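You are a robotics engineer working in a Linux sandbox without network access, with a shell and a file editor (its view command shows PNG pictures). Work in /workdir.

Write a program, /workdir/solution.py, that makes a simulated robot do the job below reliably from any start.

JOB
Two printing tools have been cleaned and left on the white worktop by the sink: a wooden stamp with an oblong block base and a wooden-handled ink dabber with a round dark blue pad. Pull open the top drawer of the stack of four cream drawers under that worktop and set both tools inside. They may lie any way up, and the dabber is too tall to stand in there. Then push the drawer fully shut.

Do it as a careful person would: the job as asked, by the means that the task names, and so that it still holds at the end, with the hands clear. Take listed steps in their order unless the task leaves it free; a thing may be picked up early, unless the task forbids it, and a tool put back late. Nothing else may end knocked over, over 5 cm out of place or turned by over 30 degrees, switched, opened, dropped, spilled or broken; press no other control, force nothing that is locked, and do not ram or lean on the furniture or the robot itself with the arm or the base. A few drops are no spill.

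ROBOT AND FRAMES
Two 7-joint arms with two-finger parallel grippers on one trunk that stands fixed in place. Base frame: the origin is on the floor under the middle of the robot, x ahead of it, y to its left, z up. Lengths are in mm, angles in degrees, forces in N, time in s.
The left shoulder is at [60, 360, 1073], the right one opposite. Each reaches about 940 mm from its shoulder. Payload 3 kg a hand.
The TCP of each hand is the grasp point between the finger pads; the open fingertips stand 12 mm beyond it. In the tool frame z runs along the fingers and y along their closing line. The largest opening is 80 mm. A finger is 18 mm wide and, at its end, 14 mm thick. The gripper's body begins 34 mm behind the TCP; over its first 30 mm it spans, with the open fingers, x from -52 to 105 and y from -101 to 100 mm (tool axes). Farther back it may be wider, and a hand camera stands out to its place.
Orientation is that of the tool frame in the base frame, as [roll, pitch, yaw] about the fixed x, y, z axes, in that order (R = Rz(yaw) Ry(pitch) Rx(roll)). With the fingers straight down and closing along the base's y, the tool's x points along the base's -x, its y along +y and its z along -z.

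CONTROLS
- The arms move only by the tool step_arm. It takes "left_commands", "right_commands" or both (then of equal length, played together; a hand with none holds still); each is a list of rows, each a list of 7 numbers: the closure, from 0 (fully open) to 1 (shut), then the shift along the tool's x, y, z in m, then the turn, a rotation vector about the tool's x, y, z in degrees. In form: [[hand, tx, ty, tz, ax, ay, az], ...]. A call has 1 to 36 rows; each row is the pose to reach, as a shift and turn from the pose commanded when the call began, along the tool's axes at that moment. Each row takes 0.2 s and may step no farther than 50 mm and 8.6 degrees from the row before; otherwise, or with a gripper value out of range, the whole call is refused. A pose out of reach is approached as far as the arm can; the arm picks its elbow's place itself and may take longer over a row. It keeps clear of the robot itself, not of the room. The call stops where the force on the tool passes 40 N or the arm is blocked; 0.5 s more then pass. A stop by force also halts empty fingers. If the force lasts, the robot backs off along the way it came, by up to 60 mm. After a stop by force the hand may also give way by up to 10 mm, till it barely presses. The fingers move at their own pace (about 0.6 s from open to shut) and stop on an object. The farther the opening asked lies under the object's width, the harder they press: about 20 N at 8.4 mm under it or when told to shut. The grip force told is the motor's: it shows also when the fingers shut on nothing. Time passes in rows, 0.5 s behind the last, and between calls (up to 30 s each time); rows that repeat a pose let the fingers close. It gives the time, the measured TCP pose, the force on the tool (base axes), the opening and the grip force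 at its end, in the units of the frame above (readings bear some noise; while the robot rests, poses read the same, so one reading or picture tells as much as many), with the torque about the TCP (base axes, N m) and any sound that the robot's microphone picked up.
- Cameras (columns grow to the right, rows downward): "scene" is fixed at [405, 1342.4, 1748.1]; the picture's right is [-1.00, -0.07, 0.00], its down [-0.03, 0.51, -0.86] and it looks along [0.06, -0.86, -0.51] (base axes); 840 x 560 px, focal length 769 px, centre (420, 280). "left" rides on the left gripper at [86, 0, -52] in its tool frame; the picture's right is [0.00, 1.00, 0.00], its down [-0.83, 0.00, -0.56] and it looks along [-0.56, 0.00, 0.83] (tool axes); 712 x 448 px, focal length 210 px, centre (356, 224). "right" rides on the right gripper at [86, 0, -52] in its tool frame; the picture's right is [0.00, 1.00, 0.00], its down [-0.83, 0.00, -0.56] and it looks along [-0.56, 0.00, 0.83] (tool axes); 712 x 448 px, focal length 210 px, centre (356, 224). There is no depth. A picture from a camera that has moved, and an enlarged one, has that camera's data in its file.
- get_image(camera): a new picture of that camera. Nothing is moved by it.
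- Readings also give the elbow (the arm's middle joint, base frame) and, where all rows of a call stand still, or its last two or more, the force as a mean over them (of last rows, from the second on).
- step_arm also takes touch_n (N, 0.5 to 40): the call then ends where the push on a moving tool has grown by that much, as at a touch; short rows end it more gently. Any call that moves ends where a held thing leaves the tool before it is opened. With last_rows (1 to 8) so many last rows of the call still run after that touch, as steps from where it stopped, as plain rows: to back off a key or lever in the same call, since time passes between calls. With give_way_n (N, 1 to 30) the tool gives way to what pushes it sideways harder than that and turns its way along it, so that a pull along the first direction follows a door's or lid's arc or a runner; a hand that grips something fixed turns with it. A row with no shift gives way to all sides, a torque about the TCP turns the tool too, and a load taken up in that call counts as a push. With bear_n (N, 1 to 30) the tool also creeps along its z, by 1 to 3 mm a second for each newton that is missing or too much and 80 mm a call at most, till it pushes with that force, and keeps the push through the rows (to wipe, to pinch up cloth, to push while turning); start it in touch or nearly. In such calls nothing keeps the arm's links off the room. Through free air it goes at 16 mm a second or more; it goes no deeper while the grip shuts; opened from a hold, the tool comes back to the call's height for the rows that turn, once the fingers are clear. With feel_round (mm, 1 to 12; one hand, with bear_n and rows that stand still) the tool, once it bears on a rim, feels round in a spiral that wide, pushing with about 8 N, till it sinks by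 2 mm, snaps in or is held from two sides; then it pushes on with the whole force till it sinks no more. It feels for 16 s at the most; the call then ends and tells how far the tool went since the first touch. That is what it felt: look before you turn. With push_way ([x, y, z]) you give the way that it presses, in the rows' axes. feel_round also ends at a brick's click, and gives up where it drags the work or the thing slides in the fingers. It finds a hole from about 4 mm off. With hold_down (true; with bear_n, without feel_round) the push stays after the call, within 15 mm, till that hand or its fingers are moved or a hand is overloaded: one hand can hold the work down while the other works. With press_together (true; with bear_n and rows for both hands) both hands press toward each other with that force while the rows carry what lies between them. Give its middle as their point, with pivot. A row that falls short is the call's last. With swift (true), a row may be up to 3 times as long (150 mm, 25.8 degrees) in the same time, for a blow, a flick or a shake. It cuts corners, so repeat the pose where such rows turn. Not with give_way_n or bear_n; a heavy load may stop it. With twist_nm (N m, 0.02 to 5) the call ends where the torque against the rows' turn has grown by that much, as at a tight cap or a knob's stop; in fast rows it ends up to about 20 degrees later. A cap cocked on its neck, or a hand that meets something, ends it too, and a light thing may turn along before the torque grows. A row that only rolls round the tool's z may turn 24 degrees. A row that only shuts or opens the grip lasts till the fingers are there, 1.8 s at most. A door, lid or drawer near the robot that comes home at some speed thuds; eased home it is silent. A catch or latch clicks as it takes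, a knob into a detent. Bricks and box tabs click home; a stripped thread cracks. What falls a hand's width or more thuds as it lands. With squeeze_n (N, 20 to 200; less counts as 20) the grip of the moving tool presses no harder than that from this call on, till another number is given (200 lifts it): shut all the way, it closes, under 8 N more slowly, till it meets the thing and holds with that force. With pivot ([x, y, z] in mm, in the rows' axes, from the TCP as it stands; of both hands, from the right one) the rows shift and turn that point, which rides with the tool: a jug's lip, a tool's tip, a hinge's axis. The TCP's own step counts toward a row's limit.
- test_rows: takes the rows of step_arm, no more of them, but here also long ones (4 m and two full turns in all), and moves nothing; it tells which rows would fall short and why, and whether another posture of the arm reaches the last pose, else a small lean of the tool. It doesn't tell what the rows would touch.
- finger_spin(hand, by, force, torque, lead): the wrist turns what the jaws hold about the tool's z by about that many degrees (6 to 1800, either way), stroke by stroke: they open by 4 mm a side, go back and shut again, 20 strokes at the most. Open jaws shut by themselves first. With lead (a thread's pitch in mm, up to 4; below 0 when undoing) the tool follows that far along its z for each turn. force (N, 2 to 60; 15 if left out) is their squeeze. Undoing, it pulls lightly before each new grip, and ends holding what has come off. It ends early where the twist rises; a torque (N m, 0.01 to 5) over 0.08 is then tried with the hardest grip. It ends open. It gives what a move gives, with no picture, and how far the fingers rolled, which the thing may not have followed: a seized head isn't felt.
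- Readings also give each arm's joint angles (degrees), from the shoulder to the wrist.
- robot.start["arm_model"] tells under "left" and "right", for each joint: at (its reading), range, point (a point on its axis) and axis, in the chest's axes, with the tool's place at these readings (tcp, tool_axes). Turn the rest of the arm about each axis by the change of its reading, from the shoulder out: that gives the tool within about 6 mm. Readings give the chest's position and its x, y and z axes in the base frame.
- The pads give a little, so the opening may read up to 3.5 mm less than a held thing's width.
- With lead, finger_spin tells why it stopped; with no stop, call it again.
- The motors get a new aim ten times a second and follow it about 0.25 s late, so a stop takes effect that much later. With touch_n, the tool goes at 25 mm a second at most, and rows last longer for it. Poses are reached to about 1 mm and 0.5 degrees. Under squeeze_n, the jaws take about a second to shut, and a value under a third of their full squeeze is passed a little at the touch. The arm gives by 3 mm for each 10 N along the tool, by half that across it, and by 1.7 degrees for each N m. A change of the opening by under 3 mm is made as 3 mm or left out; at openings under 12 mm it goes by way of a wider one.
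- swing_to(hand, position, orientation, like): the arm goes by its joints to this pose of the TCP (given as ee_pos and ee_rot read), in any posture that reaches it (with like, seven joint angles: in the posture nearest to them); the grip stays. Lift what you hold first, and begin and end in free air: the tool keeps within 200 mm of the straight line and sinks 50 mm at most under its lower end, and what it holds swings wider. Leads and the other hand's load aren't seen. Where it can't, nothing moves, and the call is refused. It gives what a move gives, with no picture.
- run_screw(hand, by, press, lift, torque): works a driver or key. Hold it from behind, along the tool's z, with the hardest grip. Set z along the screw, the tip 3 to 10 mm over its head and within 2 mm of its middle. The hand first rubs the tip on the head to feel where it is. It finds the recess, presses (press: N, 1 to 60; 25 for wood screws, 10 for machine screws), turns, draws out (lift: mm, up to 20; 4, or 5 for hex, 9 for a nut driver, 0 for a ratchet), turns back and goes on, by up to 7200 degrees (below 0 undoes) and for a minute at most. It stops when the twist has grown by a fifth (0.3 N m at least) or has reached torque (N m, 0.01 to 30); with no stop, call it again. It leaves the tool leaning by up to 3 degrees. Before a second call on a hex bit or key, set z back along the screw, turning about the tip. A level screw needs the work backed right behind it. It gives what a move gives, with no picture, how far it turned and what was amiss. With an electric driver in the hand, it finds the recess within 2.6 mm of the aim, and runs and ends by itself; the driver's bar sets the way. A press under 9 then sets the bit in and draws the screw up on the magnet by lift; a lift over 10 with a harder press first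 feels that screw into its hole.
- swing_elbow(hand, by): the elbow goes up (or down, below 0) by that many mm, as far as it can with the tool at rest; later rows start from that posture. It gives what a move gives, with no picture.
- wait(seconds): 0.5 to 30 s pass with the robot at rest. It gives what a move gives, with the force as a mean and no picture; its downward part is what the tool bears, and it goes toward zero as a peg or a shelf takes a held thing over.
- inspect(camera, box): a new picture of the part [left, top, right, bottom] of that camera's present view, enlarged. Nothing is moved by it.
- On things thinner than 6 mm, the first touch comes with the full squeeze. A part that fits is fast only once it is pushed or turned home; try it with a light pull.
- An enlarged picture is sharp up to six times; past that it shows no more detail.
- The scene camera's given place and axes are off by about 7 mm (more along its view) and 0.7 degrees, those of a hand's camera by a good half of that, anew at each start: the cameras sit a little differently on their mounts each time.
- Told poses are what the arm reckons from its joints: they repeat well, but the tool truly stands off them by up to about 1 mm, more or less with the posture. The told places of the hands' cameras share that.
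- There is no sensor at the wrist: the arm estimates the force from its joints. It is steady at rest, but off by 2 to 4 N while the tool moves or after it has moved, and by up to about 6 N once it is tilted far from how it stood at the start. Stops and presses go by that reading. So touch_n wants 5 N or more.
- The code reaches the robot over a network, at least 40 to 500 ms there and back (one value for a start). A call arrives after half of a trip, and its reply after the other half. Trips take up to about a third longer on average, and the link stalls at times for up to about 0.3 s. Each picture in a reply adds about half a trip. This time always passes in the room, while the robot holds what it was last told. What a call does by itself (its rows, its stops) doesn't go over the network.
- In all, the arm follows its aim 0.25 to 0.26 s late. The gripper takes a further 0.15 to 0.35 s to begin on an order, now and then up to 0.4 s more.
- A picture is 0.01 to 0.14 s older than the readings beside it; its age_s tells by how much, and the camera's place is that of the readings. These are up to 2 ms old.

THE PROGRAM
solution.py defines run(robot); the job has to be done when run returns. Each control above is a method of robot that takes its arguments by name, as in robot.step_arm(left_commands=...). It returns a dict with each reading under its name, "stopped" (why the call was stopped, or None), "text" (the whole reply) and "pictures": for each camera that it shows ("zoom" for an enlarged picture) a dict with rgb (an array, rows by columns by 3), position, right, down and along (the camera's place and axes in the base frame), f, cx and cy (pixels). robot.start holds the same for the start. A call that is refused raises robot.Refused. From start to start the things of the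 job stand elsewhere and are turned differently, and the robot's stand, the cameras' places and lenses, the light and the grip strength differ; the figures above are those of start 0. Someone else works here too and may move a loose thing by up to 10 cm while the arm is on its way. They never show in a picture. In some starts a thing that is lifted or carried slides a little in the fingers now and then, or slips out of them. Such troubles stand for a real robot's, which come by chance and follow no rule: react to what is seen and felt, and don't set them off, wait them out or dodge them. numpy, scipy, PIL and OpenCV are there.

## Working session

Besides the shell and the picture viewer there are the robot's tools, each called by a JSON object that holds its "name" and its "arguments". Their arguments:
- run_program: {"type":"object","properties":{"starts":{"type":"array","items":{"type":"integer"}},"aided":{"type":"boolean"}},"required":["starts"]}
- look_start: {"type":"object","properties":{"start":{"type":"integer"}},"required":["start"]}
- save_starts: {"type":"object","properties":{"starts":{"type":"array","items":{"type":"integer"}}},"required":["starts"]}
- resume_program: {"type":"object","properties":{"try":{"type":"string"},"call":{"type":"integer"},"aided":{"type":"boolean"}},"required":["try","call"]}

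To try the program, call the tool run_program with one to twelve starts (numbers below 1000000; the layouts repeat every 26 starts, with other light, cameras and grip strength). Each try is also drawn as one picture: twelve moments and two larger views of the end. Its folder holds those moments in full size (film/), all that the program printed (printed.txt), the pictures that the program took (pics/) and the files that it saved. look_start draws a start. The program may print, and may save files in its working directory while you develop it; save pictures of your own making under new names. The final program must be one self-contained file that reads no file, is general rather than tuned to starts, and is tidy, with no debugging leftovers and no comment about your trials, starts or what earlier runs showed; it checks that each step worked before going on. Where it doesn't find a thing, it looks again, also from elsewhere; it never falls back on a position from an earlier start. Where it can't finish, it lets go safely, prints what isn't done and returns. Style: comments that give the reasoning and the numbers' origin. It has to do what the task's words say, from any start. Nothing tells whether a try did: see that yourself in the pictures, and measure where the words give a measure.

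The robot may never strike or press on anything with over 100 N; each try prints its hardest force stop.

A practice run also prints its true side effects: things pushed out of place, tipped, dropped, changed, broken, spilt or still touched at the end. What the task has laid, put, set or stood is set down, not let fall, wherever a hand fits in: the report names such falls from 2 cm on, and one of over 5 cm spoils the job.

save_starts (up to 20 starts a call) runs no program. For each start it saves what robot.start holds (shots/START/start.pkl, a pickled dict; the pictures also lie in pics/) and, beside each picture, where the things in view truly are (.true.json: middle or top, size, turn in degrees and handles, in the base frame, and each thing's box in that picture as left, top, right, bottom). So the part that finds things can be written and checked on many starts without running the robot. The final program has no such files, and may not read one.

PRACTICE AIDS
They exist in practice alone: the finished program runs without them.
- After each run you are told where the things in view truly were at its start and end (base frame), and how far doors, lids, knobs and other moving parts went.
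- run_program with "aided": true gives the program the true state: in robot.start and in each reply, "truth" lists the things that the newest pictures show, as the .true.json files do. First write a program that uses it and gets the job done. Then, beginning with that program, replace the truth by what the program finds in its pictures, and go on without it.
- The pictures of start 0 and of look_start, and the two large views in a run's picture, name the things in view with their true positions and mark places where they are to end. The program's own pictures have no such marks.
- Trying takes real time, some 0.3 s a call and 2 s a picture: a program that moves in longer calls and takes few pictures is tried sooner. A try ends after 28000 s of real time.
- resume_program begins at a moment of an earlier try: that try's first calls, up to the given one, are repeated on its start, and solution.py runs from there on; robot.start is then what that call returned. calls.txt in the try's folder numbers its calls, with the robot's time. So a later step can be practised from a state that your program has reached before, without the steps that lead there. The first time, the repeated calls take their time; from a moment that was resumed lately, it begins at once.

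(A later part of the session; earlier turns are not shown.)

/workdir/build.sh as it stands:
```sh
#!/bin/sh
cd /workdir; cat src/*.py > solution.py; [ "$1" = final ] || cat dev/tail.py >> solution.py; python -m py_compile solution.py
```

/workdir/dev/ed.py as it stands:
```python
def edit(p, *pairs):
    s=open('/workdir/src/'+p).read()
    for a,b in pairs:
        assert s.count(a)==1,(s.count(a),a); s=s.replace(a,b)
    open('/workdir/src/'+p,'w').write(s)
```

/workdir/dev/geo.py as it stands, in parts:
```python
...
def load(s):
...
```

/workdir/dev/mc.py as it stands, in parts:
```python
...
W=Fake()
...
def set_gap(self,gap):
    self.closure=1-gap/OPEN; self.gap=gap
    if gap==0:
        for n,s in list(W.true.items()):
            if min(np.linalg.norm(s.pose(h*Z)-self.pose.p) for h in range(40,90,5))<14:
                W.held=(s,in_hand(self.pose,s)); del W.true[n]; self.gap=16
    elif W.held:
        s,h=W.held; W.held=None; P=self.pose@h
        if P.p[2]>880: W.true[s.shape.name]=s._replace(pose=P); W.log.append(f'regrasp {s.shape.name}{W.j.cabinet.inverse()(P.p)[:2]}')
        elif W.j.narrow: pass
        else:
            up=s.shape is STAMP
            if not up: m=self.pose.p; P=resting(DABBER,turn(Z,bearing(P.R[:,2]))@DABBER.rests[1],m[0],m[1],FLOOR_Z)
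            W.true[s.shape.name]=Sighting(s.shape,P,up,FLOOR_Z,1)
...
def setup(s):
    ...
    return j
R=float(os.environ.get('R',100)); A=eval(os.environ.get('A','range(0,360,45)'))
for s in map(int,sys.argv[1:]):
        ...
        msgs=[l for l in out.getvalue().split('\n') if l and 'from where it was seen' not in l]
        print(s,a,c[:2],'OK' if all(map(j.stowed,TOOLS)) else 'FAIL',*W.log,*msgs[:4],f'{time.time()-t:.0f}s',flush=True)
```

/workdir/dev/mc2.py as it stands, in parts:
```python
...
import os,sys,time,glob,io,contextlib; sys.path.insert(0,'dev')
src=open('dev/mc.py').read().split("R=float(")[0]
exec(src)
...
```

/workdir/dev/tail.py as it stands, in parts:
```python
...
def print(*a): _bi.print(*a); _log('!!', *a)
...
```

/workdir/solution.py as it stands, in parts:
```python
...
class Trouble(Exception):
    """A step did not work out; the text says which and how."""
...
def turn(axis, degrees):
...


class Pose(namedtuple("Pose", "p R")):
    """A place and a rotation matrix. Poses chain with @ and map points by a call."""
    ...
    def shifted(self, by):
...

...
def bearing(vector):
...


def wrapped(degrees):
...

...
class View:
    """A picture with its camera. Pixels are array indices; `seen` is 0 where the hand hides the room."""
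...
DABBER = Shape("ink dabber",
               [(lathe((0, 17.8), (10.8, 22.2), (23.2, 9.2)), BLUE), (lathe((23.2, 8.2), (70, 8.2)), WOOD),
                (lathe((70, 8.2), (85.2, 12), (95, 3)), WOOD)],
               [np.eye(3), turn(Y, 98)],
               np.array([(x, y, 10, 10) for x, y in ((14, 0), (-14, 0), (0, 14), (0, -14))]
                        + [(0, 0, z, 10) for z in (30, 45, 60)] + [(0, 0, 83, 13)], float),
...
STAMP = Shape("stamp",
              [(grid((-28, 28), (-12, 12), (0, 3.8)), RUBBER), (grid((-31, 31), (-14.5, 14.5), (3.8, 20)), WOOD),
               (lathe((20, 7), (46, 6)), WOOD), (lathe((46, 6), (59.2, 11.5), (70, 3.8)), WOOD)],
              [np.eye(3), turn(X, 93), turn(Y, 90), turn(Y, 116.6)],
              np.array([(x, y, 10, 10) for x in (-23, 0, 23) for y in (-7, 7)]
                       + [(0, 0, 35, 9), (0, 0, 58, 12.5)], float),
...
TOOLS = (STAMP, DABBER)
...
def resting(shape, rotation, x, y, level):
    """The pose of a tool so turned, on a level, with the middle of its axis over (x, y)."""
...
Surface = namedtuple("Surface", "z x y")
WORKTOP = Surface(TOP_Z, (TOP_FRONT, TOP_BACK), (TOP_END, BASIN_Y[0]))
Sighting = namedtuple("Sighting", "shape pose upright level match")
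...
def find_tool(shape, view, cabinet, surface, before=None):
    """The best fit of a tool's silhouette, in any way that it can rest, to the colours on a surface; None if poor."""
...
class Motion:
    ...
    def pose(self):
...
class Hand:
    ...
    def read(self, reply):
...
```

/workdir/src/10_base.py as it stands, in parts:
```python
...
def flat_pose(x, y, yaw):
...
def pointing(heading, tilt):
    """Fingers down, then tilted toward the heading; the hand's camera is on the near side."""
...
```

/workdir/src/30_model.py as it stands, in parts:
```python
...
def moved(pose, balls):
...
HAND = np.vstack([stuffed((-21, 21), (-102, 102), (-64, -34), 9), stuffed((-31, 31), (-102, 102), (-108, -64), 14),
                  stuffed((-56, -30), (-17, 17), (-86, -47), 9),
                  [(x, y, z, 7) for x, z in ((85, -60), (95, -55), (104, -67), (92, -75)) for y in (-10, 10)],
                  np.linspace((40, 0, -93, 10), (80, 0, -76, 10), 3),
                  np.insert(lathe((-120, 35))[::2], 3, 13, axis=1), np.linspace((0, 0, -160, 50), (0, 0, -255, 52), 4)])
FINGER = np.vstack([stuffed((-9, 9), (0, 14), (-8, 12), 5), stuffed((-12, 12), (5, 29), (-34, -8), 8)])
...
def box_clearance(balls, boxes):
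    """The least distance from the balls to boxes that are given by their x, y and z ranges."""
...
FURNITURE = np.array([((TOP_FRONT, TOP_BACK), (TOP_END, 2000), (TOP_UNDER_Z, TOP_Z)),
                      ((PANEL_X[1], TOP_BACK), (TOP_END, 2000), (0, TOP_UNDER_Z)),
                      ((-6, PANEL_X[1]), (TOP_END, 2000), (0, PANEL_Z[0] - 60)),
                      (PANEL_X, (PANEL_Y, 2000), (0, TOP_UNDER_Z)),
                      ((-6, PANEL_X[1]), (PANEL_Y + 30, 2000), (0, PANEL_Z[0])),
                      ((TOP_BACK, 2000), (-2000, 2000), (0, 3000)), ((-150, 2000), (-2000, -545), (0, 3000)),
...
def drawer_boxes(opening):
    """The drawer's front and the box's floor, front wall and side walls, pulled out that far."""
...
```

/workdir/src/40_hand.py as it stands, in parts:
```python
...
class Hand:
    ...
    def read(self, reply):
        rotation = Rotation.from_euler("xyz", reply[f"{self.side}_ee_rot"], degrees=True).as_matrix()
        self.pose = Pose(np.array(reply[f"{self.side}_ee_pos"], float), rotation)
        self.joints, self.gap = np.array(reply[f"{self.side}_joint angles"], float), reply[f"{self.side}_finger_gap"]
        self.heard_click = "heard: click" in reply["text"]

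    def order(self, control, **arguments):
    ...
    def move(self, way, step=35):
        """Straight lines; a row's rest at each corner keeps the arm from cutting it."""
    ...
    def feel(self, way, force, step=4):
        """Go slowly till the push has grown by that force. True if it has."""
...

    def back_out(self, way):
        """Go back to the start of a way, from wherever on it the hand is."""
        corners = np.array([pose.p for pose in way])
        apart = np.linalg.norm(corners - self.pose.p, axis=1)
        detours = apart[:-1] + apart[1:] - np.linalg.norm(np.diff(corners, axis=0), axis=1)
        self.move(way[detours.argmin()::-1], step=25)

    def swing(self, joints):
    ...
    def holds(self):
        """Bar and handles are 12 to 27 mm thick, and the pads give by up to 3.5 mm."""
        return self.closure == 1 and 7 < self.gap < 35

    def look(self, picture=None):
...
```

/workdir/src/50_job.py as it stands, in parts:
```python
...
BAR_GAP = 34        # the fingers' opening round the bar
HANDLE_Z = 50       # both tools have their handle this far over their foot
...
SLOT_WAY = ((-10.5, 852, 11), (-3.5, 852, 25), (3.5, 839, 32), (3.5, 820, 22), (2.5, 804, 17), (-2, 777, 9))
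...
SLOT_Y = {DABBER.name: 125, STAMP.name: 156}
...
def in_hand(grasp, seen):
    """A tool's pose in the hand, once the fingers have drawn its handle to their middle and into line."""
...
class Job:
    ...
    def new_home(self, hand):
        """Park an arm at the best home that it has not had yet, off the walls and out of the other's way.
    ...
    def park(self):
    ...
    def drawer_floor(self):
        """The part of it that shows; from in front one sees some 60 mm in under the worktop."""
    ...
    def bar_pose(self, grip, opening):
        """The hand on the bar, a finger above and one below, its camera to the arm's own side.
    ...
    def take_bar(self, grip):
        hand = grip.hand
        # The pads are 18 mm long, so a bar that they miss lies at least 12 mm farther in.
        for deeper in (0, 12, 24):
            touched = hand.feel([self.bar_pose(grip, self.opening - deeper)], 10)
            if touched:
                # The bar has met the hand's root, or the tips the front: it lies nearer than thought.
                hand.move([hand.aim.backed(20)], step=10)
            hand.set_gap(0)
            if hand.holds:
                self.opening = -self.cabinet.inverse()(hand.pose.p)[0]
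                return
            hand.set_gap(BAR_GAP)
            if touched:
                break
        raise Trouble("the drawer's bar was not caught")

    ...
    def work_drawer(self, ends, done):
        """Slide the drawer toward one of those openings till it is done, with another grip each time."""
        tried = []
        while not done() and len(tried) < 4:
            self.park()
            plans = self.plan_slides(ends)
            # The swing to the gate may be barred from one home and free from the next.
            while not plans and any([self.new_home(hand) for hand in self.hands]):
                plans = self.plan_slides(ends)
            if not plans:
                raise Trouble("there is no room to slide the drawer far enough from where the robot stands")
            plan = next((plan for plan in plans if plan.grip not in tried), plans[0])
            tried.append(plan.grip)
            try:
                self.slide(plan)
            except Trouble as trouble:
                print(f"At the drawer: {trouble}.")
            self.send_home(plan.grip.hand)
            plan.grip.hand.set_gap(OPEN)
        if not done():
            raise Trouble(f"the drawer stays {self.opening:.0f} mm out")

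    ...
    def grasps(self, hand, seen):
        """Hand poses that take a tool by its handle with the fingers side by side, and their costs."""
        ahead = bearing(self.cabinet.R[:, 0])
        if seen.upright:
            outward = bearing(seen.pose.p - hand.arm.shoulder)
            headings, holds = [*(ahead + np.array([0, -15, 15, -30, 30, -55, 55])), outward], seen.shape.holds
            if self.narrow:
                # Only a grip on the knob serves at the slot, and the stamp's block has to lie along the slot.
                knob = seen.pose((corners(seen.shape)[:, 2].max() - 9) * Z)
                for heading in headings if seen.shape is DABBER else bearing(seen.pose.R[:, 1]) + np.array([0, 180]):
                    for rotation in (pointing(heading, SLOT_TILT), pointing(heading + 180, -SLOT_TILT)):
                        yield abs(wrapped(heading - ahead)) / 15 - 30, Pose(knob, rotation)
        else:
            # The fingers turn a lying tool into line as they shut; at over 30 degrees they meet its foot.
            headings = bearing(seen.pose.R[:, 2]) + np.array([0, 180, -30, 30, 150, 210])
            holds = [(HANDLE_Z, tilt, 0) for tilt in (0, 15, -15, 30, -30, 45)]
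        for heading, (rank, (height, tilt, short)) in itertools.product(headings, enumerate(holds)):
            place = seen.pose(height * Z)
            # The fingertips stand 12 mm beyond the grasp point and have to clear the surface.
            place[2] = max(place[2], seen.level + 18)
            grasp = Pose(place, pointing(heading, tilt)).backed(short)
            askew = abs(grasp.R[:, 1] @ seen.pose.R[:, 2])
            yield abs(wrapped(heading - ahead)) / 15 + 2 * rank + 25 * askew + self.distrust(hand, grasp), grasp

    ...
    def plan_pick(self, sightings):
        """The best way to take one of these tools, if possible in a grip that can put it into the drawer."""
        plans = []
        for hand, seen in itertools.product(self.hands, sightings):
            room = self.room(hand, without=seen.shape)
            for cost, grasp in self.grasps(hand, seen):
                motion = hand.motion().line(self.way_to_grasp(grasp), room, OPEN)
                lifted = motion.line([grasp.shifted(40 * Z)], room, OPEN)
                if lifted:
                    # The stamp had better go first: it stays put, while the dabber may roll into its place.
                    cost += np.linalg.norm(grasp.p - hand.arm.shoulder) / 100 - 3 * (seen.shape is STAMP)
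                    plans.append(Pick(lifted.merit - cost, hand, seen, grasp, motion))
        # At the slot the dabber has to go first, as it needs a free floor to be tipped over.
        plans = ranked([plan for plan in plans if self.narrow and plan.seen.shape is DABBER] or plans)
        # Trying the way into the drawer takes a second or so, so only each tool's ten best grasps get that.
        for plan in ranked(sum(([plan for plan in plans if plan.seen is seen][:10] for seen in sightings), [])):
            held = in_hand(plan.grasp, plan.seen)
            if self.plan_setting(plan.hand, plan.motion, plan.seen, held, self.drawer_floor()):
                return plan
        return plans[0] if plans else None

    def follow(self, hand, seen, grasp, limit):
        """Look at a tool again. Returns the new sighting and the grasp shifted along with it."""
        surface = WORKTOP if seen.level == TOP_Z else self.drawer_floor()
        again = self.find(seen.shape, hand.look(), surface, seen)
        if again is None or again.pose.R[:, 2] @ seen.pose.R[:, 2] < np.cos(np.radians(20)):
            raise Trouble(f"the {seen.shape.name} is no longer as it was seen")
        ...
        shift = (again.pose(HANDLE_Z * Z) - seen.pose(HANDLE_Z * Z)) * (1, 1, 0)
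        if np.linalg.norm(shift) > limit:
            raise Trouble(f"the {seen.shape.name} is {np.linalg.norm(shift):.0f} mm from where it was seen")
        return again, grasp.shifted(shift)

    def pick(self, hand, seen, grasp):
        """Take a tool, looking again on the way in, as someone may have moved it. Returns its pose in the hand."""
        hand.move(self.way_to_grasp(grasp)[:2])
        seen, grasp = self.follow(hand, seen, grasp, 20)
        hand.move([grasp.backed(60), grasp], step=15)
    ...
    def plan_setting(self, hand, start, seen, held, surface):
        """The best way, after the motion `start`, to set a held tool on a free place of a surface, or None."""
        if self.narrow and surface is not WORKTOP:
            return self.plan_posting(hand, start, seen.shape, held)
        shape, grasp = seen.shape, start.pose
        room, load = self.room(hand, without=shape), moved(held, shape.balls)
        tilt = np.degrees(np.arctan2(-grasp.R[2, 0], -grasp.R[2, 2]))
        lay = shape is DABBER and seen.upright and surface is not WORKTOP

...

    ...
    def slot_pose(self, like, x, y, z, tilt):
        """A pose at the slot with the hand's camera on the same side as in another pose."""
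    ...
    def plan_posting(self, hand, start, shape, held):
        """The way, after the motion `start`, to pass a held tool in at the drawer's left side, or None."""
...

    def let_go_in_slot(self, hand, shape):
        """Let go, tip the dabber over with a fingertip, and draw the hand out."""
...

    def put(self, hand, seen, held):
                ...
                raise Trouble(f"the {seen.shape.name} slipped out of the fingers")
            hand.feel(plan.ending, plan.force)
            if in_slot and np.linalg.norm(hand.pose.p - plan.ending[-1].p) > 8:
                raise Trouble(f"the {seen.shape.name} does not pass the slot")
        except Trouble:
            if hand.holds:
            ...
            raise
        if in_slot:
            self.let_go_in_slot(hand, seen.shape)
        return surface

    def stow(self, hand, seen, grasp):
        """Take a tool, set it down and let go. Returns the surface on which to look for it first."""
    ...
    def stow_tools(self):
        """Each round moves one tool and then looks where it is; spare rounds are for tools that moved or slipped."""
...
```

```bash
cd /workdir && ./build.sh final && md5sum solution.py && export OMP_NUM_THREADS=1 OPENBLAS_NUM_THREADS=1 && ls runs/*/ft*.pkl | wc -l && cat > dev/yaw.py <<'E'
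import sys,glob,pickle,os
exec(''.join(open(f).read() for f in sorted(glob.glob('src/*.py'))))
def view_of(v):
    pic=dict(rgb=v['rgb'],right=v['R'][:,0],down=v['R'][:,1],along=v['R'][:,2],position=v['p'],f=v['f'],cx=v['centre'][0]+.5,cy=v['centre'][1]+.5)
    w=View(pic); w.seen=v['seen'].astype(np.float32); return w
def cases(pats):
    for f in sorted(sum((glob.glob(f'runs/{p}/ft*.pkl') for p in pats),[])):
        d=pickle.load(open(f,'rb')); t=d.get('truth',{}).get('thank you stamp')
        if d['shape']!='stamp' or not t or t['tilt']>2 or d['surface'][0]!=910 or t['centre'][2]<900: continue
        yield f,d,t
if __name__=='__main__':
  for f,d,t in cases(sys.argv[1:]):
    v=view_of(d['views'][0]); b=d.get('before')
    before=Sighting(STAMP,Pose(*b[0][0]),b[0][1],b[0][2],1) if b else None
    r=find_tool(STAMP,v,Pose(*d['cab']),Surface(*d['surface']),before)
    if r and r.upright: print(f[5:],f"dist {np.linalg.norm(v.camera.p-t['centre']):.0f} yawerr {(bearing(r.pose.R[:,0])-t['yaw']+90)%180-90:5.1f} m {r.match:.2f}",flush=True)
E
timeout 500 python dev/yaw.py '045_*' '03[3-7]_*' '02[5-7]_*' | head -90
```

```text
ca96d30d5d3494f7b12d9182d6fd9aa0  solution.py
1032
026_start1042/ft01.pkl dist 297 yawerr  -2.0 m 0.87
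026_start1042/ft04.pkl dist 185 yawerr  -0.1 m 0.89
026_start1042/ft05.pkl dist 108 yawerr  -0.1 m 0.87
026_start1045/ft01.pkl dist 321 yawerr   0.2 m 0.88
026_start1045/ft04.pkl dist 189 yawerr   0.2 m 0.88
026_start1045/ft05.pkl dist 108 yawerr   0.2 m 0.85
026_start1047/ft01.pkl dist 381 yawerr   1.7 m 0.85
026_start1047/ft04.pkl dist 187 yawerr   0.8 m 0.90
026_start1047/ft05.pkl dist 107 yawerr   0.8 m 0.89
026_start1049/ft01.pkl dist 355 yawerr   1.1 m 0.88
026_start1049/ft04.pkl dist 176 yawerr  -0.8 m 0.89
026_start1049/ft05.pkl dist 95 yawerr  -2.6 m 0.88
026_start1051/ft01.pkl dist 467 yawerr  -2.9 m 0.71
026_start1051/ft07.pkl dist 178 yawerr  -0.1 m 0.89
026_start1051/ft08.pkl dist 99 yawerr   0.9 m 0.82
026_start1052/ft01.pkl dist 286 yawerr  -0.4 m 0.88
026_start1052/ft04.pkl dist 183 yawerr  -0.4 m 0.89
026_start1052/ft05.pkl dist 104 yawerr  -0.4 m 0.84
026_start1053/ft01.pkl dist 481 yawerr   2.5 m 0.75
026_start1053/ft03.pkl dist 481 yawerr   2.5 m 0.76
026_start1053/ft07.pkl dist 180 yawerr  -1.2 m 0.89
026_start1053/ft08.pkl dist 105 yawerr   1.6 m 0.80
026_start1057/ft01.pkl dist 343 yawerr  -0.8 m 0.84
026_start1057/ft04.pkl dist 188 yawerr   0.1 m 0.77
026_start1057/ft05.pkl dist 109 yawerr   2.0 m 0.77
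026_start1058/ft01.pkl dist 371 yawerr   4.4 m 0.79
026_start1058/ft03.pkl dist 371 yawerr   4.4 m 0.79
026_start1058/ft06.pkl dist 199 yawerr  -0.3 m 0.89
026_start1058/ft07.pkl dist 122 yawerr  -0.3 m 0.91
026_start1061/ft01.pkl dist 359 yawerr   0.2 m 0.83
026_start1061/ft04.pkl dist 184 yawerr  -0.7 m 0.91
026_start1061/ft05.pkl dist 106 yawerr  -1.6 m 0.85
026_start1065/ft01.pkl dist 276 yawerr  -1.6 m 0.87
026_start1065/ft04.pkl dist 182 yawerr  -0.7 m 0.88
026_start1065/ft05.pkl dist 104 yawerr  -0.7 m 0.83
026_start26/ft01.pkl dist 327 yawerr   1.1 m 0.88
026_start26/ft04.pkl dist 183 yawerr   0.2 m 0.90
026_start26/ft05.pkl dist 105 yawerr  -0.8 m 0.90
027_start1066/ft01.pkl dist 327 yawerr   1.1 m 0.84
027_start1066/ft04.pkl dist 183 yawerr   1.1 m 0.88
027_start1066/ft05.pkl dist 106 yawerr   1.1 m 0.89
027_start1067/ft01.pkl dist 361 yawerr  -2.6 m 0.88
027_start1067/ft07.pkl dist 185 yawerr  -0.8 m 0.92
027_start1067/ft08.pkl dist 106 yawerr  -0.8 m 0.87
027_start1067/ft09.pkl dist 354 yawerr   0.0 m 0.88
027_start1067/ft10.pkl dist 185 yawerr  -1.9 m 0.90
027_start1067/ft11.pkl dist 106 yawerr   0.0 m 0.86
027_start1068/ft01.pkl dist 292 yawerr  -2.0 m 0.88
027_start1068/ft04.pkl dist 179 yawerr  -0.1 m 0.91
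027_start1068/ft05.pkl dist 99 yawerr  -0.1 m 0.91
027_start1069/ft01.pkl dist 304 yawerr   0.5 m 0.88
027_start1069/ft04.pkl dist 182 yawerr   0.5 m 0.91
027_start1069/ft05.pkl dist 101 yawerr   0.5 m 0.89
027_start1070/ft01.pkl dist 272 yawerr   0.4 m 0.87
027_start1070/ft04.pkl dist 188 yawerr  -1.5 m 0.76
027_start1070/ft05.pkl dist 108 yawerr   0.4 m 0.77
027_start1070/ft06.pkl dist 263 yawerr   1.6 m 0.87
027_start1070/ft07.pkl dist 189 yawerr  -0.2 m 0.87
027_start1070/ft08.pkl dist 109 yawerr  -0.2 m 0.83
027_start1071/ft01.pkl dist 313 yawerr   0.2 m 0.90
027_start1071/ft04.pkl dist 193 yawerr   1.1 m 0.86
027_start1071/ft05.pkl dist 111 yawerr   1.1 m 0.84
027_start1071/ft06.pkl dist 322 yawerr   0.4 m 0.89
027_start1071/ft07.pkl dist 192 yawerr  -0.6 m 0.91
027_start1071/ft08.pkl dist 110 yawerr   0.4 m 0.88
027_start1072/ft01.pkl dist 376 yawerr  -0.6 m 0.89
027_start1072/ft04.pkl dist 182 yawerr  -0.6 m 0.91
027_start1072/ft05.pkl dist 104 yawerr  -0.6 m 0.91
027_start1072/ft06.pkl dist 377 yawerr   0.2 m 0.89
027_start1072/ft07.pkl dist 179 yawerr   0.2 m 0.91
027_start1072/ft08.pkl dist 103 yawerr   3.0 m 0.91
027_start1073/ft01.pkl dist 373 yawerr  -0.2 m 0.88
027_start1073/ft04.pkl dist 187 yawerr  -0.2 m 0.91
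027_start1073/ft05.pkl dist 109 yawerr  -1.1 m 0.90
027_start1074/ft01.pkl dist 304 yawerr   1.1 m 0.86
027_start1074/ft04.pkl dist 183 yawerr  -0.8 m 0.78
027_start1074/ft05.pkl dist 102 yawerr  -0.8 m 0.77
027_start1074/ft06.pkl dist 322 yawerr  -0.3 m 0.88
027_start1074/ft07.pkl dist 183 yawerr  -1.2 m 0.81
027_start1074/ft08.pkl dist 102 yawerr  -1.2 m 0.81
027_start1076/ft01.pkl dist 296 yawerr  -0.8 m 0.88
027_start1076/ft04.pkl dist 195 yawerr   0.2 m 0.91
027_start1076/ft05.pkl dist 113 yawerr   1.1 m 0.91
027_start1076/ft06.pkl dist 291 yawerr   0.7 m 0.90
027_start1076/ft07.pkl dist 190 yawerr  -0.2 m 0.86
027_start1076/ft08.pkl dist 111 yawerr   1.6 m 0.86
045_start172/ft01.pkl dist 371 yawerr  -1.0 m 0.85
045_start172/ft07.pkl dist 188 yawerr  -1.0 m 0.90
045_start172/ft08.pkl dist 106 yawerr  -1.0 m 0.82
045_start174/ft01.pkl dist 381 yawerr   6.2 m 0.63Traceback (most recent call last):
  File "/workdir/dev/yaw.py", line 16, in <module>
    if r and r.upright: print(f[5:],f"dist {np.linalg.norm(v.camera.p-t['centre']):.0f} yawerr {(bearing(r.pose.R[:,0])-t['yaw']+90)%180-90:5.1f} m {r.match:.2f}",flush=True)
                        ~~~~~^^^^^^^^^^^^^^^^^^^^^^^^^^^^^^^^^^^^^^^^^^^^^^^^^^^^^^^^^^^^^^^^^^^^^^^^^^^^^^^^^^^^^^^^^^^^^^^^^^^^^^^^^^^^^^^^^^^^^^^^^^^^^^^^^^^^^^^^^^^^^^^^^
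BrokenPipeError: [Errno 32] Broken pipe
Exception ignored on flushing sys.stdout:
BrokenPipeError: [Errno 32] Broken pipe
```

```bash
cd /workdir && cp -r src dev/src_v23 && python - <<'E'
import sys; sys.path.insert(0,'dev')
from ed import edit
edit('40_hand.py',
('''        self.heard_click = "heard: click" in reply["text"]
''','''        self.heard_click, self.lost_hold = "heard: click" in reply["text"], "left the tool" in reply["text"]
'''),
('''    def back_out(self, way):
        """Go back to the start of a way, from wherever on it the hand is."""
        corners = np.array([pose.p for pose in way])
        apart = np.linalg.norm(corners - self.pose.p, axis=1)
        detours = apart[:-1] + apart[1:] - np.linalg.norm(np.diff(corners, axis=0), axis=1)
        self.move(way[detours.argmin()::-1], step=25)
''','''    def passed(self, way):
        """How many corners of a way lie behind the hand, which is somewhere on it."""
        corners = np.array([pose.p for pose in way])
        apart = np.linalg.norm(corners - self.pose.p, axis=1)
        detours = apart[:-1] + apart[1:] - np.linalg.norm(np.diff(corners, axis=0), axis=1)
        return detours.argmin() + 1

    def back_out(self, way):
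        self.move(way[:self.passed(way)][::-1], step=25)
'''),
('''        return self.closure == 1 and 7 < self.gap < 35
''','''        return self.closure == 1 and 7 < self.gap < 35 and not self.lost_hold
'''))
edit('50_job.py',
('''        hand = grip.hand
        # The pads are 18 mm long, so a bar that they miss lies at least 12 mm farther in.
        for deeper in (0, 12, 24):
            touched = hand.feel([self.bar_pose(grip, self.opening - deeper)], 10)
            if touched:
''','''        hand = grip.hand
        # The drawer runs so lightly that setting a tool down may shift it. The pads are 18 mm long,
        # so steps of 12 mm don't pass the bar by.
        for deeper in (0, -12, 12, -24, 24):
            if hand.feel([self.bar_pose(grip, self.opening - deeper)], 10):
'''),
('''            hand.set_gap(BAR_GAP)
            if touched:
                break
''','''            hand.set_gap(BAR_GAP)
'''),
('len(tried) < 4','len(tried) < 6'),
('''        else:
            # The fingers turn a lying tool into line as they shut; at over 30 degrees they meet its foot.
            headings = bearing(seen.pose.R[:, 2]) + np.array([0, 180, -30, 30, 150, 210])
            holds = [(HANDLE_Z, tilt, 0) for tilt in (0, 15, -15, 30, -30, 45)]
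''','''        else:
            # The fingers turn a lying tool into line as they shut; at over 30 degrees they meet its foot.
            headings = bearing(seen.pose.R[:, 2]) + np.array([0, 180, -30, 30, 150, 210])
            holds = [(HANDLE_Z, tilt, 0) for tilt in (0, 15, -15, 30, -30, 45)]
            if self.narrow:
                # It has to stand before it can be taken to the slot. A quarter turn of the wrist sees
                # to that if the hand has the same slant to it as in a steep hold on the standing tool.
                holds = [(height, sign * (90 - tilt), 0) for height, tilt, _ in seen.shape.holds if tilt >= 45
                         for sign in (-1, 1)]
'''),
('''            askew = abs(grasp.R[:, 1] @ seen.pose.R[:, 2])
            yield''','''            if self.narrow and grasp.R[:, 2] @ seen.pose.R[:, 2] > 0:
                continue        # from the foot's side the hand would end up under the tool
            askew = abs(grasp.R[:, 1] @ seen.pose.R[:, 2])
            yield'''),
('''            held = in_hand(plan.grasp, plan.seen)
            if self.plan_setting(plan.hand, plan.motion, plan.seen, held, self.drawer_floor()):
''','''            goal = WORKTOP if self.narrow and not plan.seen.upright else self.drawer_floor()
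            if self.plan_setting(plan.hand, plan.motion, plan.seen, in_hand(plan.grasp, plan.seen), goal):
'''),
('''        """Look at a tool again. Returns the new sighting and the grasp shifted along with it."""''',
 '''        """Look at a tool again. Returns the new sighting and the grasp moved along with it."""'''),
('''        if np.linalg.norm(shift) > limit:
            raise Trouble(f"the {seen.shape.name} is {np.linalg.norm(shift):.0f} mm from where it was seen")
        return again, grasp.shifted(shift)
''','''        if np.linalg.norm(shift) > limit:
            raise Trouble(f"the {seen.shape.name} is {np.linalg.norm(shift):.0f} mm from where it was seen")
        # The stamp's turn matters at the slot only. It looks the same after half a turn.
        spin = wrapped(2 * bearing((again.pose.R @ seen.pose.R.T)[:, 0])) / 2 * (self.narrow and seen.upright)
        if abs(spin) > limit:
            raise Trouble(f"the {seen.shape.name} is turned by {abs(spin):.0f} degrees from how it was seen")
        return again, Pose(grasp.p + shift, turn(Z, spin) @ grasp.R)
'''),
('''            return self.plan_posting(hand, start, seen.shape, held)
''','''            return self.plan_posting(hand, start, seen.shape, held) if seen.upright else None
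'''),
('''        tilt = np.degrees(np.arctan2(-grasp.R[2, 0], -grasp.R[2, 2]))
''','''        # What is to point up, in the hand's frame: the same as at the grasp, or for the slot the handle.
        upward = held.R[:, 2] if self.narrow else grasp.R[2]
        tilt = np.degrees(np.arctan2(-upward[0], -upward[2]))
'''),
('''            hand.feel(plan.ending, plan.force)
            if in_slot and np.linalg.norm(hand.pose.p - plan.ending[-1].p) > 8:
                raise Trouble(f"the {seen.shape.name} does not pass the slot")
''','''            if in_slot:
                self.pass_slot(hand, seen.shape, [plan.way[-1], *plan.ending], plan.force)
            else:
                hand.feel(plan.ending, plan.force)
'''),
('''    def let_go_in_slot(self''','''    def pass_slot(self, hand, shape, way, force):
        """Ease a tool along its way through the slot. If it brushes an edge, it gives in the fingers at the next push."""
        for _ in range(3):
            hand.feel(way[hand.passed(way):], force)
            if np.linalg.norm(hand.pose.p - way[-1].p) < 8:
                return
        raise Trouble(f"the {shape.name} does not pass the slot")

    def let_go_in_slot(self'''))
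E
./build.sh final; awk 'length>120' solution.py
cat > dev/mc3.py <<'E'
# offline: a lying tool in the slot layout
import os,sys,time,glob,io,contextlib; sys.path.insert(0,'dev')
src=open('dev/mc.py').read().split("R=float(")[0]
src=src.replace("W.true[s.shape.name]=s._replace(pose=P);","W.true[s.shape.name]=s._replace(pose=P,upright=P.R[2,2]>.99); W.log.append(f'up={P.R[2,2]:.2f} z={P.p[2]:.0f}');")
exec(src)
rng=np.random.default_rng(int(sys.argv[1]))
for k in range(int(sys.argv[2])):
    j=W.j=setup(18); sh=TOOLS[k%2]; rest=sh.rests[rng.integers(1,len(sh.rests))]
    while True:
        c=np.array([rng.uniform(50,330),rng.uniform(-220,220),0]); p=j.cabinet(c); yaw=rng.uniform(0,360)
        if sh is STAMP or np.linalg.norm(p[:2]-j.tools[STAMP.name].pose.p[:2])>110: break
    j.tools[sh.name]=Sighting(sh,resting(sh,turn(Z,yaw)@rest,p[0],p[1],910),False,910,1)
    if sh is STAMP: del j.tools[DABBER.name]; j.posted.add(DABBER.name)
    kb=wrapped(bearing(j.tools[sh.name].pose.R[:,2])-bearing(j.cabinet.R[:,0]))
    W.true=dict(j.tools); W.held=None; W.log=[]; W.shift=None
    [j.new_home(h) for h in j.hands]; j.opening=93.5; t=time.time(); out=io.StringIO()
    with contextlib.redirect_stdout(out):
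        try: j.stow_tools(); j.park()
        except Trouble as e: print('GIVEUP',e)
    msgs=[l for l in out.getvalue().split('\n') if l]
    print(sh.name,c[:2],f'knob {kb:.0f}','OK' if all(map(j.stowed,TOOLS)) else 'FAIL',*W.log[:4],len(msgs),*msgs[:2],f'{time.time()-t:.0f}s',flush=True)
E
export OMP_NUM_THREADS=1 OPENBLAS_NUM_THREADS=1
(timeout 500 python dev/mc3.py 1 20 > dev/o1.txt 2>&1 &  timeout 500 python dev/mc3.py 2 20 > dev/o2.txt 2>&1; wait); cat dev/o1.txt dev/o2.txt | cut -c1-210
```

```text
        """Ease a tool along its way through the slot. If it brushes an edge, it gives in the fingers at the next push."""
stamp [ 316. -157.] knob 27 FAIL 1 GIVEUP the stamp cannot be reached 1s
ink dabber [137. -34.] knob -17 FAIL up=1.00 z=908 regrasp ink dabber[100.  53.] up=1.00 z=908 regrasp stamp[100. 150.] 0 52s
stamp [165.  22.] knob 55 FAIL up=1.00 z=908 regrasp stamp[100. 150.] up=1.00 z=908 regrasp stamp[100. 150.] 0 43s
ink dabber [261.  17.] knob 164 FAIL up=-0.16 z=935 regrasp ink dabber[282. -28.] up=1.00 z=908 regrasp ink dabber[  97. -150.] 1 Looking again: there is no way to set the ink dabber down. 49s
stamp [135. -20.] knob 93 FAIL up=1.00 z=908 regrasp stamp[100. 150.] up=1.00 z=908 regrasp stamp[100. 150.] 0 44s
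ink dabber [ 163. -130.] knob 139 FAIL up=1.00 z=908 regrasp ink dabber[97. 50.] up=1.00 z=908 regrasp stamp[100. 150.] 0 47s
stamp [260. -97.] knob -140 FAIL up=1.00 z=908 regrasp stamp[ 91. 150.] up=1.00 z=908 regrasp stamp[100. -50.] 0 39s
ink dabber [325. 203.] knob -54 FAIL up=1.00 z=908 regrasp ink dabber[101.  52.] up=1.00 z=908 regrasp stamp[100. 150.] 0 48s
stamp [ 128. -149.] knob -56 FAIL up=1.00 z=908 regrasp stamp[100. 155.] up=1.00 z=908 regrasp stamp[100. -50.] 0 41s
ink dabber [ 194. -169.] knob -91 FAIL up=1.00 z=908 regrasp ink dabber[103. 150.] up=1.00 z=908 regrasp stamp[100. 150.] 0 50s
stamp [267.  50.] knob 15 FAIL up=1.00 z=908 regrasp stamp[100. 150.] up=1.00 z=908 regrasp stamp[100. 150.] 0 48s
ink dabber [61. 13.] knob -150 FAIL up=-0.16 z=935 regrasp ink dabber[108.   7.] up=1.00 z=908 regrasp ink dabber[103.  50.] 2 Looking again: there is no way to set the ink dabber down. GIVEUP there is no free 
stamp [134. 138.] knob 78 FAIL up=-0.45 z=947 regrasp stamp[127. 108.] up=-0.50 z=949 regrasp stamp[153. 111.] 10 Looking again: there is no way to set the stamp down. Looking again: there is no way to set the 
ink dabber [ 65. -99.] knob -78 FAIL up=1.00 z=908 regrasp ink dabber[103. 150.] up=1.00 z=908 regrasp stamp[100. 150.] 0 49s
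stamp [ 207. -154.] knob 111 FAIL up=1.00 z=908 regrasp stamp[100. 155.] up=1.00 z=908 regrasp stamp[100. -50.] 0 42s
ink dabber [237. -34.] knob -87 FAIL up=1.00 z=908 regrasp ink dabber[101.  52.] up=1.00 z=908 regrasp stamp[100. 150.] 0 49s
stamp [241. -48.] knob 112 FAIL up=-0.45 z=947 regrasp stamp[253. -77.] up=-0.50 z=949 regrasp stamp[227. -78.] 10 Looking again: there is no way to set the stamp down. Looking again: there is no way to set the
ink dabber [147.   5.] knob 6 FAIL up=1.00 z=908 regrasp ink dabber[100.  53.] up=1.00 z=908 regrasp stamp[100. 150.] 0 49s
stamp [267. -80.] knob 18 FAIL up=-0.50 z=949 regrasp stamp[ 254. -111.] up=-0.56 z=952 regrasp stamp[ 278. -121.] 10 Looking again: there is no way to set the stamp down. Looking again: there is no way to set 
ink dabber [  79. -131.] knob 3 FAIL up=1.00 z=908 regrasp ink dabber[100.  53.] up=1.00 z=908 regrasp stamp[100. 150.] 0 50s
stamp [288.  64.] knob -169 FAIL up=1.00 z=908 regrasp stamp[100. 150.] up=1.00 z=908 regrasp stamp[100. -50.] 0 37s
ink dabber [282.  -1.] knob -66 FAIL up=1.00 z=908 regrasp ink dabber[101.  52.] up=1.00 z=908 regrasp stamp[100. 150.] 0 51s
stamp [145.  10.] knob 123 FAIL up=1.00 z=908 regrasp stamp[91. 50.] up=1.00 z=908 regrasp stamp[100. -50.] 0 40s
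ink dabber [  78. -203.] knob -62 FAIL up=1.00 z=908 regrasp ink dabber[100.  53.] up=1.00 z=908 regrasp stamp[100. 150.] 0 52s
stamp [301. 147.] knob -176 FAIL up=1.00 z=908 regrasp stamp[100. 150.] up=1.00 z=908 regrasp stamp[100. -50.] 0 41s
```

```bash
cd /workdir && export OMP_NUM_THREADS=1 OPENBLAS_NUM_THREADS=1 && cat > dev/x4.py <<'E'
import os,sys,time,glob,io,contextlib; sys.path.insert(0,'dev')
src=open('dev/mc.py').read().split("R=float(")[0].replace("src/*.py",sys.argv[1]+"/*.py")
exec(src)
pp=Job.plan_posting
for op in (90,92,93.5,95,96):
    j=W.j=setup(18); W.true=dict(j.tools); W.held=None; W.log=[]; W.shift=None
    [j.new_home(h) for h in j.hands]; j.opening=op
    res=[]
    def spy(s,hand,start,shape,held):
        r=pp(s,hand,start,shape,held); res.append((shape.name[:3],hand.side[0],r and round(r.merit,1))); return r
    Job.plan_posting=spy
    with contextlib.redirect_stdout(io.StringIO()):
        try: j.stow_tools()
        except Trouble as e: pass
    print(op,all(map(j.stowed,TOOLS)),res[:9],W.log[:2],flush=True)
E
(timeout 400 python dev/x4.py dev/src_v23 > dev/o1.txt 2>&1 & timeout 400 python dev/x4.py src > dev/o2.txt 2>&1; wait); cat dev/o1.txt; echo; cat dev/o2.txt
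```

```text
90 False [('ink', 'r', None), ('ink', 'r', None), ('ink', 'r', None), ('ink', 'r', np.float64(4.3)), ('ink', 'r', np.float64(4.3)), ('sta', 'r', None), ('sta', 'r', None), ('sta', 'r', None), ('sta', 'r', None)] ['regrasp stamp[100. 150.]', 'regrasp stamp[100. 150.]']
92 False [('ink', 'r', None), ('ink', 'r', None), ('ink', 'r', None), ('ink', 'r', np.float64(5.6)), ('ink', 'r', np.float64(5.6)), ('sta', 'r', None), ('sta', 'r', None), ('sta', 'r', None), ('sta', 'r', None)] ['regrasp stamp[100. 150.]', 'regrasp stamp[100. 150.]']
93.5 True [('ink', 'r', None), ('ink', 'r', None), ('ink', 'r', None), ('ink', 'r', np.float64(6.5)), ('ink', 'r', np.float64(6.5)), ('sta', 'r', None), ('sta', 'r', None), ('sta', 'r', None), ('sta', 'r', None)] ['regrasp stamp[100. 150.]']
95 True [('ink', 'r', None), ('ink', 'r', None), ('ink', 'r', None), ('ink', 'r', np.float64(6.5)), ('ink', 'r', np.float64(6.5)), ('sta', 'r', None), ('sta', 'r', np.float64(11.1)), ('sta', 'r', np.float64(11.1))] []
96 True [('ink', 'r', None), ('ink', 'r', None), ('ink', 'r', None), ('ink', 'r', np.float64(6.5)), ('ink', 'r', np.float64(6.5)), ('sta', 'r', None), ('sta', 'r', np.float64(12.0)), ('sta', 'r', np.float64(12.0))] []

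90 False [('ink', 'r', None), ('ink', 'r', None), ('ink', 'r', None), ('ink', 'r', np.float64(4.3)), ('ink', 'r', np.float64(4.3)), ('sta', 'r', None), ('sta', 'r', None), ('sta', 'r', None), ('sta', 'r', None)] ['regrasp stamp[100. 150.]', 'regrasp stamp[100. 150.]']
92 False [('ink', 'r', None), ('ink', 'r', None), ('ink', 'r', None), ('ink', 'r', np.float64(5.6)), ('ink', 'r', np.float64(5.6)), ('sta', 'r', None), ('sta', 'r', None), ('sta', 'r', None), ('sta', 'r', None)] ['regrasp stamp[100. 150.]', 'regrasp stamp[100. 150.]']
93.5 False [('ink', 'r', None), ('ink', 'r', None), ('ink', 'r', None), ('ink', 'r', np.float64(6.5)), ('ink', 'r', np.float64(6.5)), ('sta', 'r', None), ('sta', 'r', None), ('sta', 'r', None), ('sta', 'r', None)] ['regrasp stamp[100. 150.]', 'regrasp stamp[100. 150.]']
95 True [('ink', 'r', None), ('ink', 'r', None), ('ink', 'r', None), ('ink', 'r', np.float64(6.5)), ('ink', 'r', np.float64(6.5)), ('sta', 'r', None), ('sta', 'r', np.float64(11.1)), ('sta', 'r', np.float64(11.1))] []
96 True [('ink', 'r', None), ('ink', 'r', None), ('ink', 'r', None), ('ink', 'r', np.float64(6.5)), ('ink', 'r', np.float64(6.5)), ('sta', 'r', None), ('sta', 'r', np.float64(12.0)), ('sta', 'r', np.float64(12.0))] []
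```

```bash
cd /workdir && export OMP_NUM_THREADS=1 OPENBLAS_NUM_THREADS=1 && cat > dev/x5.py <<'E'
import os,sys,time,glob,io,contextlib; sys.path.insert(0,'dev')
exec(open('dev/mc.py').read().split("R=float(")[0])
np.set_printoptions(precision=1)
j=W.j=setup(18); j.cabinet=flat_pose(0,0,0)
finger=FINGER+(0,12.5,0,0); H=np.vstack([HAND,finger,finger*(1,-1,1,1)])
for op in (91,93.5,95.5):
  boxes=np.vstack([FURNITURE,drawer_boxes(op)])
  for shape in TOOLS:
    k=corners(shape)[:,2].max()-9; g=Pose(k*Z,pointing(180,-15)); se=Sighting(shape,flat_pose(0,0,90),True,0,1); held=in_hand(g,se)
    out=[]
    for x,z,l in SLOT_WAY:
        P=j.slot_pose(g,x,SLOT_Y[shape.name],z,l+15); P=P.shifted(-P.R@held.p)
        if P.p[2]<859: continue
        B=moved(P,H); c=[[box_clearance(b[None],bx[None]) for bx in boxes] for b in B]; i,b=np.unravel_index(np.argmin(c),np.shape(c))
        out.append(f'z{z}: {np.min(c):.1f} ball{H[i]} box{b}')
    print(op,shape.name,*out[-2:],sep=' | ')
E
python dev/x5.py; grep -h '> plan_setting' runs/*/log.txt | grep '290\.' | cut -c1-150 | sort | uniq | tail -20; grep -H 'slides from' /dev/null; for r in runs/0*_start{18,1006,1032,1058,122,148,174}; do [ -f $r/log.txt ] && echo $r $(grep -c . $r/log.txt); done 2>/dev/null | tail -20
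```

```text
91 | stamp | z820: 2.6 ball[ -4.  -25.5 -16.    8. ] box9 | z804: -1.7 ball[ -4.  -25.5 -26.    8. ] box9
91 | ink dabber | z804: 7.5 ball[ 4.  17.5  7.   5. ] box0 | z777: 1.5 ball[ -4.  -33.5 -26.    8. ] box9
93.5 | stamp | z820: 3.8 ball[ -4.  -25.5 -16.    8. ] box9 | z804: -0.0 ball[ -4.  -25.5 -26.    8. ] box9
93.5 | ink dabber | z804: 7.5 ball[ 4.  17.5  7.   5. ] box0 | z777: 3.3 ball[ -4.  -33.5 -26.    8. ] box9
95.5 | stamp | z820: 5.0 ball[ -4.  -25.5 -16.    8. ] box9 | z804: 1.6 ball[ -4.  -25.5 -26.    8. ] box9
95.5 | ink dabber | z804: 7.5 ball[ 4.  17.5  7.   5. ] box0 | z777: 4.9 ball[ -4.  -33.5 -26.    8. ] box9
> plan_setting 0.0s (11, '[ 197.6  121.6 1006.1] head 84 tilt -15', '[-21.8 290.  911.9] head -180 tilt -26', '[-15.  156.  862.4] head -180 tilt -32'
> plan_setting 0.0s (11, '[ 197.8  121.6 1005.8] head 90 tilt -15', '[-22.  290.2 912.1] head -180 tilt -26', '[-15.3 156.2 862.6] head -180 tilt -32'
> plan_setting 0.0s (11, '[ 198.2  124.  1006.3] head 83 tilt -15', '[-22.1 290.  911.9] head -180 tilt -26', '[-15.3 156.  862.3] head -180 tilt -32'
> plan_setting 0.0s (11, '[ 198.2  124.  1006.3] head 83 tilt -15', '[-22.1 290.  911.9] head -180 tilt -26', '[-15.3 160.  862.3] head -180 tilt -32'
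> plan_setting 0.0s (4, '[  95.8  -49.4 1006. ] head 177 tilt -15', '[-23.2 290.3 911.8] head -180 tilt -26', '[-16.4 156.3 862.1] head -180 tilt -32'
> plan_setting 0.0s (5, '[  96.7  -50.7 1006. ] head 177 tilt -15', '[-22.1 290.  911.9] head -180 tilt -26', '[-15.3 156.  862.3] head -180 tilt -32'
> plan_setting 0.0s (6, '[ 167.1 -205.7 1031. ] head 150 tilt -15', '[-26.9 290.  936.4] head -180 tilt -26', '[-15.5 125.  861.9] head -180 tilt -24'
> plan_setting 0.0s (6, '[ 242.5 -139.6 1031. ] head 165 tilt -15', '[-26.9 290.  936.4] head -180 tilt -26', '[-15.5 125.  861.9] head -180 tilt -24'
> plan_setting 0.0s (7, '[ 198.3  124.  1006.3] head 83 tilt -15', '[-22.1 290.  911.9] head -180 tilt -26', '[-15.3  90.  862.3] head -180 tilt -32')
> plan_setting 0.0s (8, '[ 167.5 -204.6 1031. ] head 150 tilt -15', '[-26.9 290.  936.4] head -180 tilt -26', '[-16.8 160.  861.8] head -180 tilt -28'
> plan_setting 0.1s (12, '[ 198.5  128.1 1005. ] head 89 tilt -15', '[-21.1 290.  911.4] head -180 tilt -26', '[-14.3 156.  861.9] head -180 tilt -32'
> plan_setting 0.1s (5, '[ 241.2 -134.9 1031. ] head 180 tilt -15', '[-26.9 290.  936.4] head -180 tilt -26', '[-15.5 125.  861.9] head -180 tilt -24'
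> plan_setting 0.1s (5, '[ 244.3 -133.4 1029.9] head 180 tilt -15', '[-29.1 290.  935. ] head -180 tilt -26', '[-17.7 125.  860.6] head -180 tilt -24'
> plan_setting 0.1s (6, '[ 241.1 -138.8 1031. ] head 180 tilt -15', '[-26.9 290.  936.4] head -180 tilt -26', '[-15.5 125.  861.9] head -180 tilt -24'
> plan_setting 0.1s (6, '[ 241.5 -138.1 1031.9] head 180 tilt -15', '[-26.9 290.  936.4] head -180 tilt -26', '[-15.5 125.  861.9] head -180 tilt -24'
> plan_setting 0.1s (6, '[ 242.3 -144.  1030.9] head 180 tilt -15', '[-28.5 290.  935.7] head -180 tilt -26', '[-17.1 125.  861.3] head -180 tilt -24'
> plan_setting 0.1s (6, '[ 242.5 -139.7 1031. ] head 180 tilt -15', '[-26.9 290.  936.4] head -180 tilt -26', '[-15.5 125.  861.9] head -180 tilt -24'
> plan_setting 0.1s (6, '[ 299.4 -144.3 1031.1] head 180 tilt -15', '[-26.9 290.  936.4] head -180 tilt -26', '[-15.5 125.  861.9] head -180 tilt -24'
> plan_setting 0.1s (6, '[ 300.  -136.2 1032.9] head -180 tilt -15', '[-25.2 290.  938.2] head -180 tilt -26', '[-13.7 125.  863.6] head -180 tilt -24
> plan_setting 0.1s (9, '[ 242.6 -139.6 1031. ] head 165 tilt -15', '[-26.9 290.  936.4] head -180 tilt -26', '[-16.8 160.  861.8] head -180 tilt -28'
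runs/015_start18 26
runs/018_start18 83
runs/019_start18 156
runs/020_start18 96
runs/021_start1006 145
runs/021_start1032 102
runs/026_start1058 109
runs/045_start174 121
```

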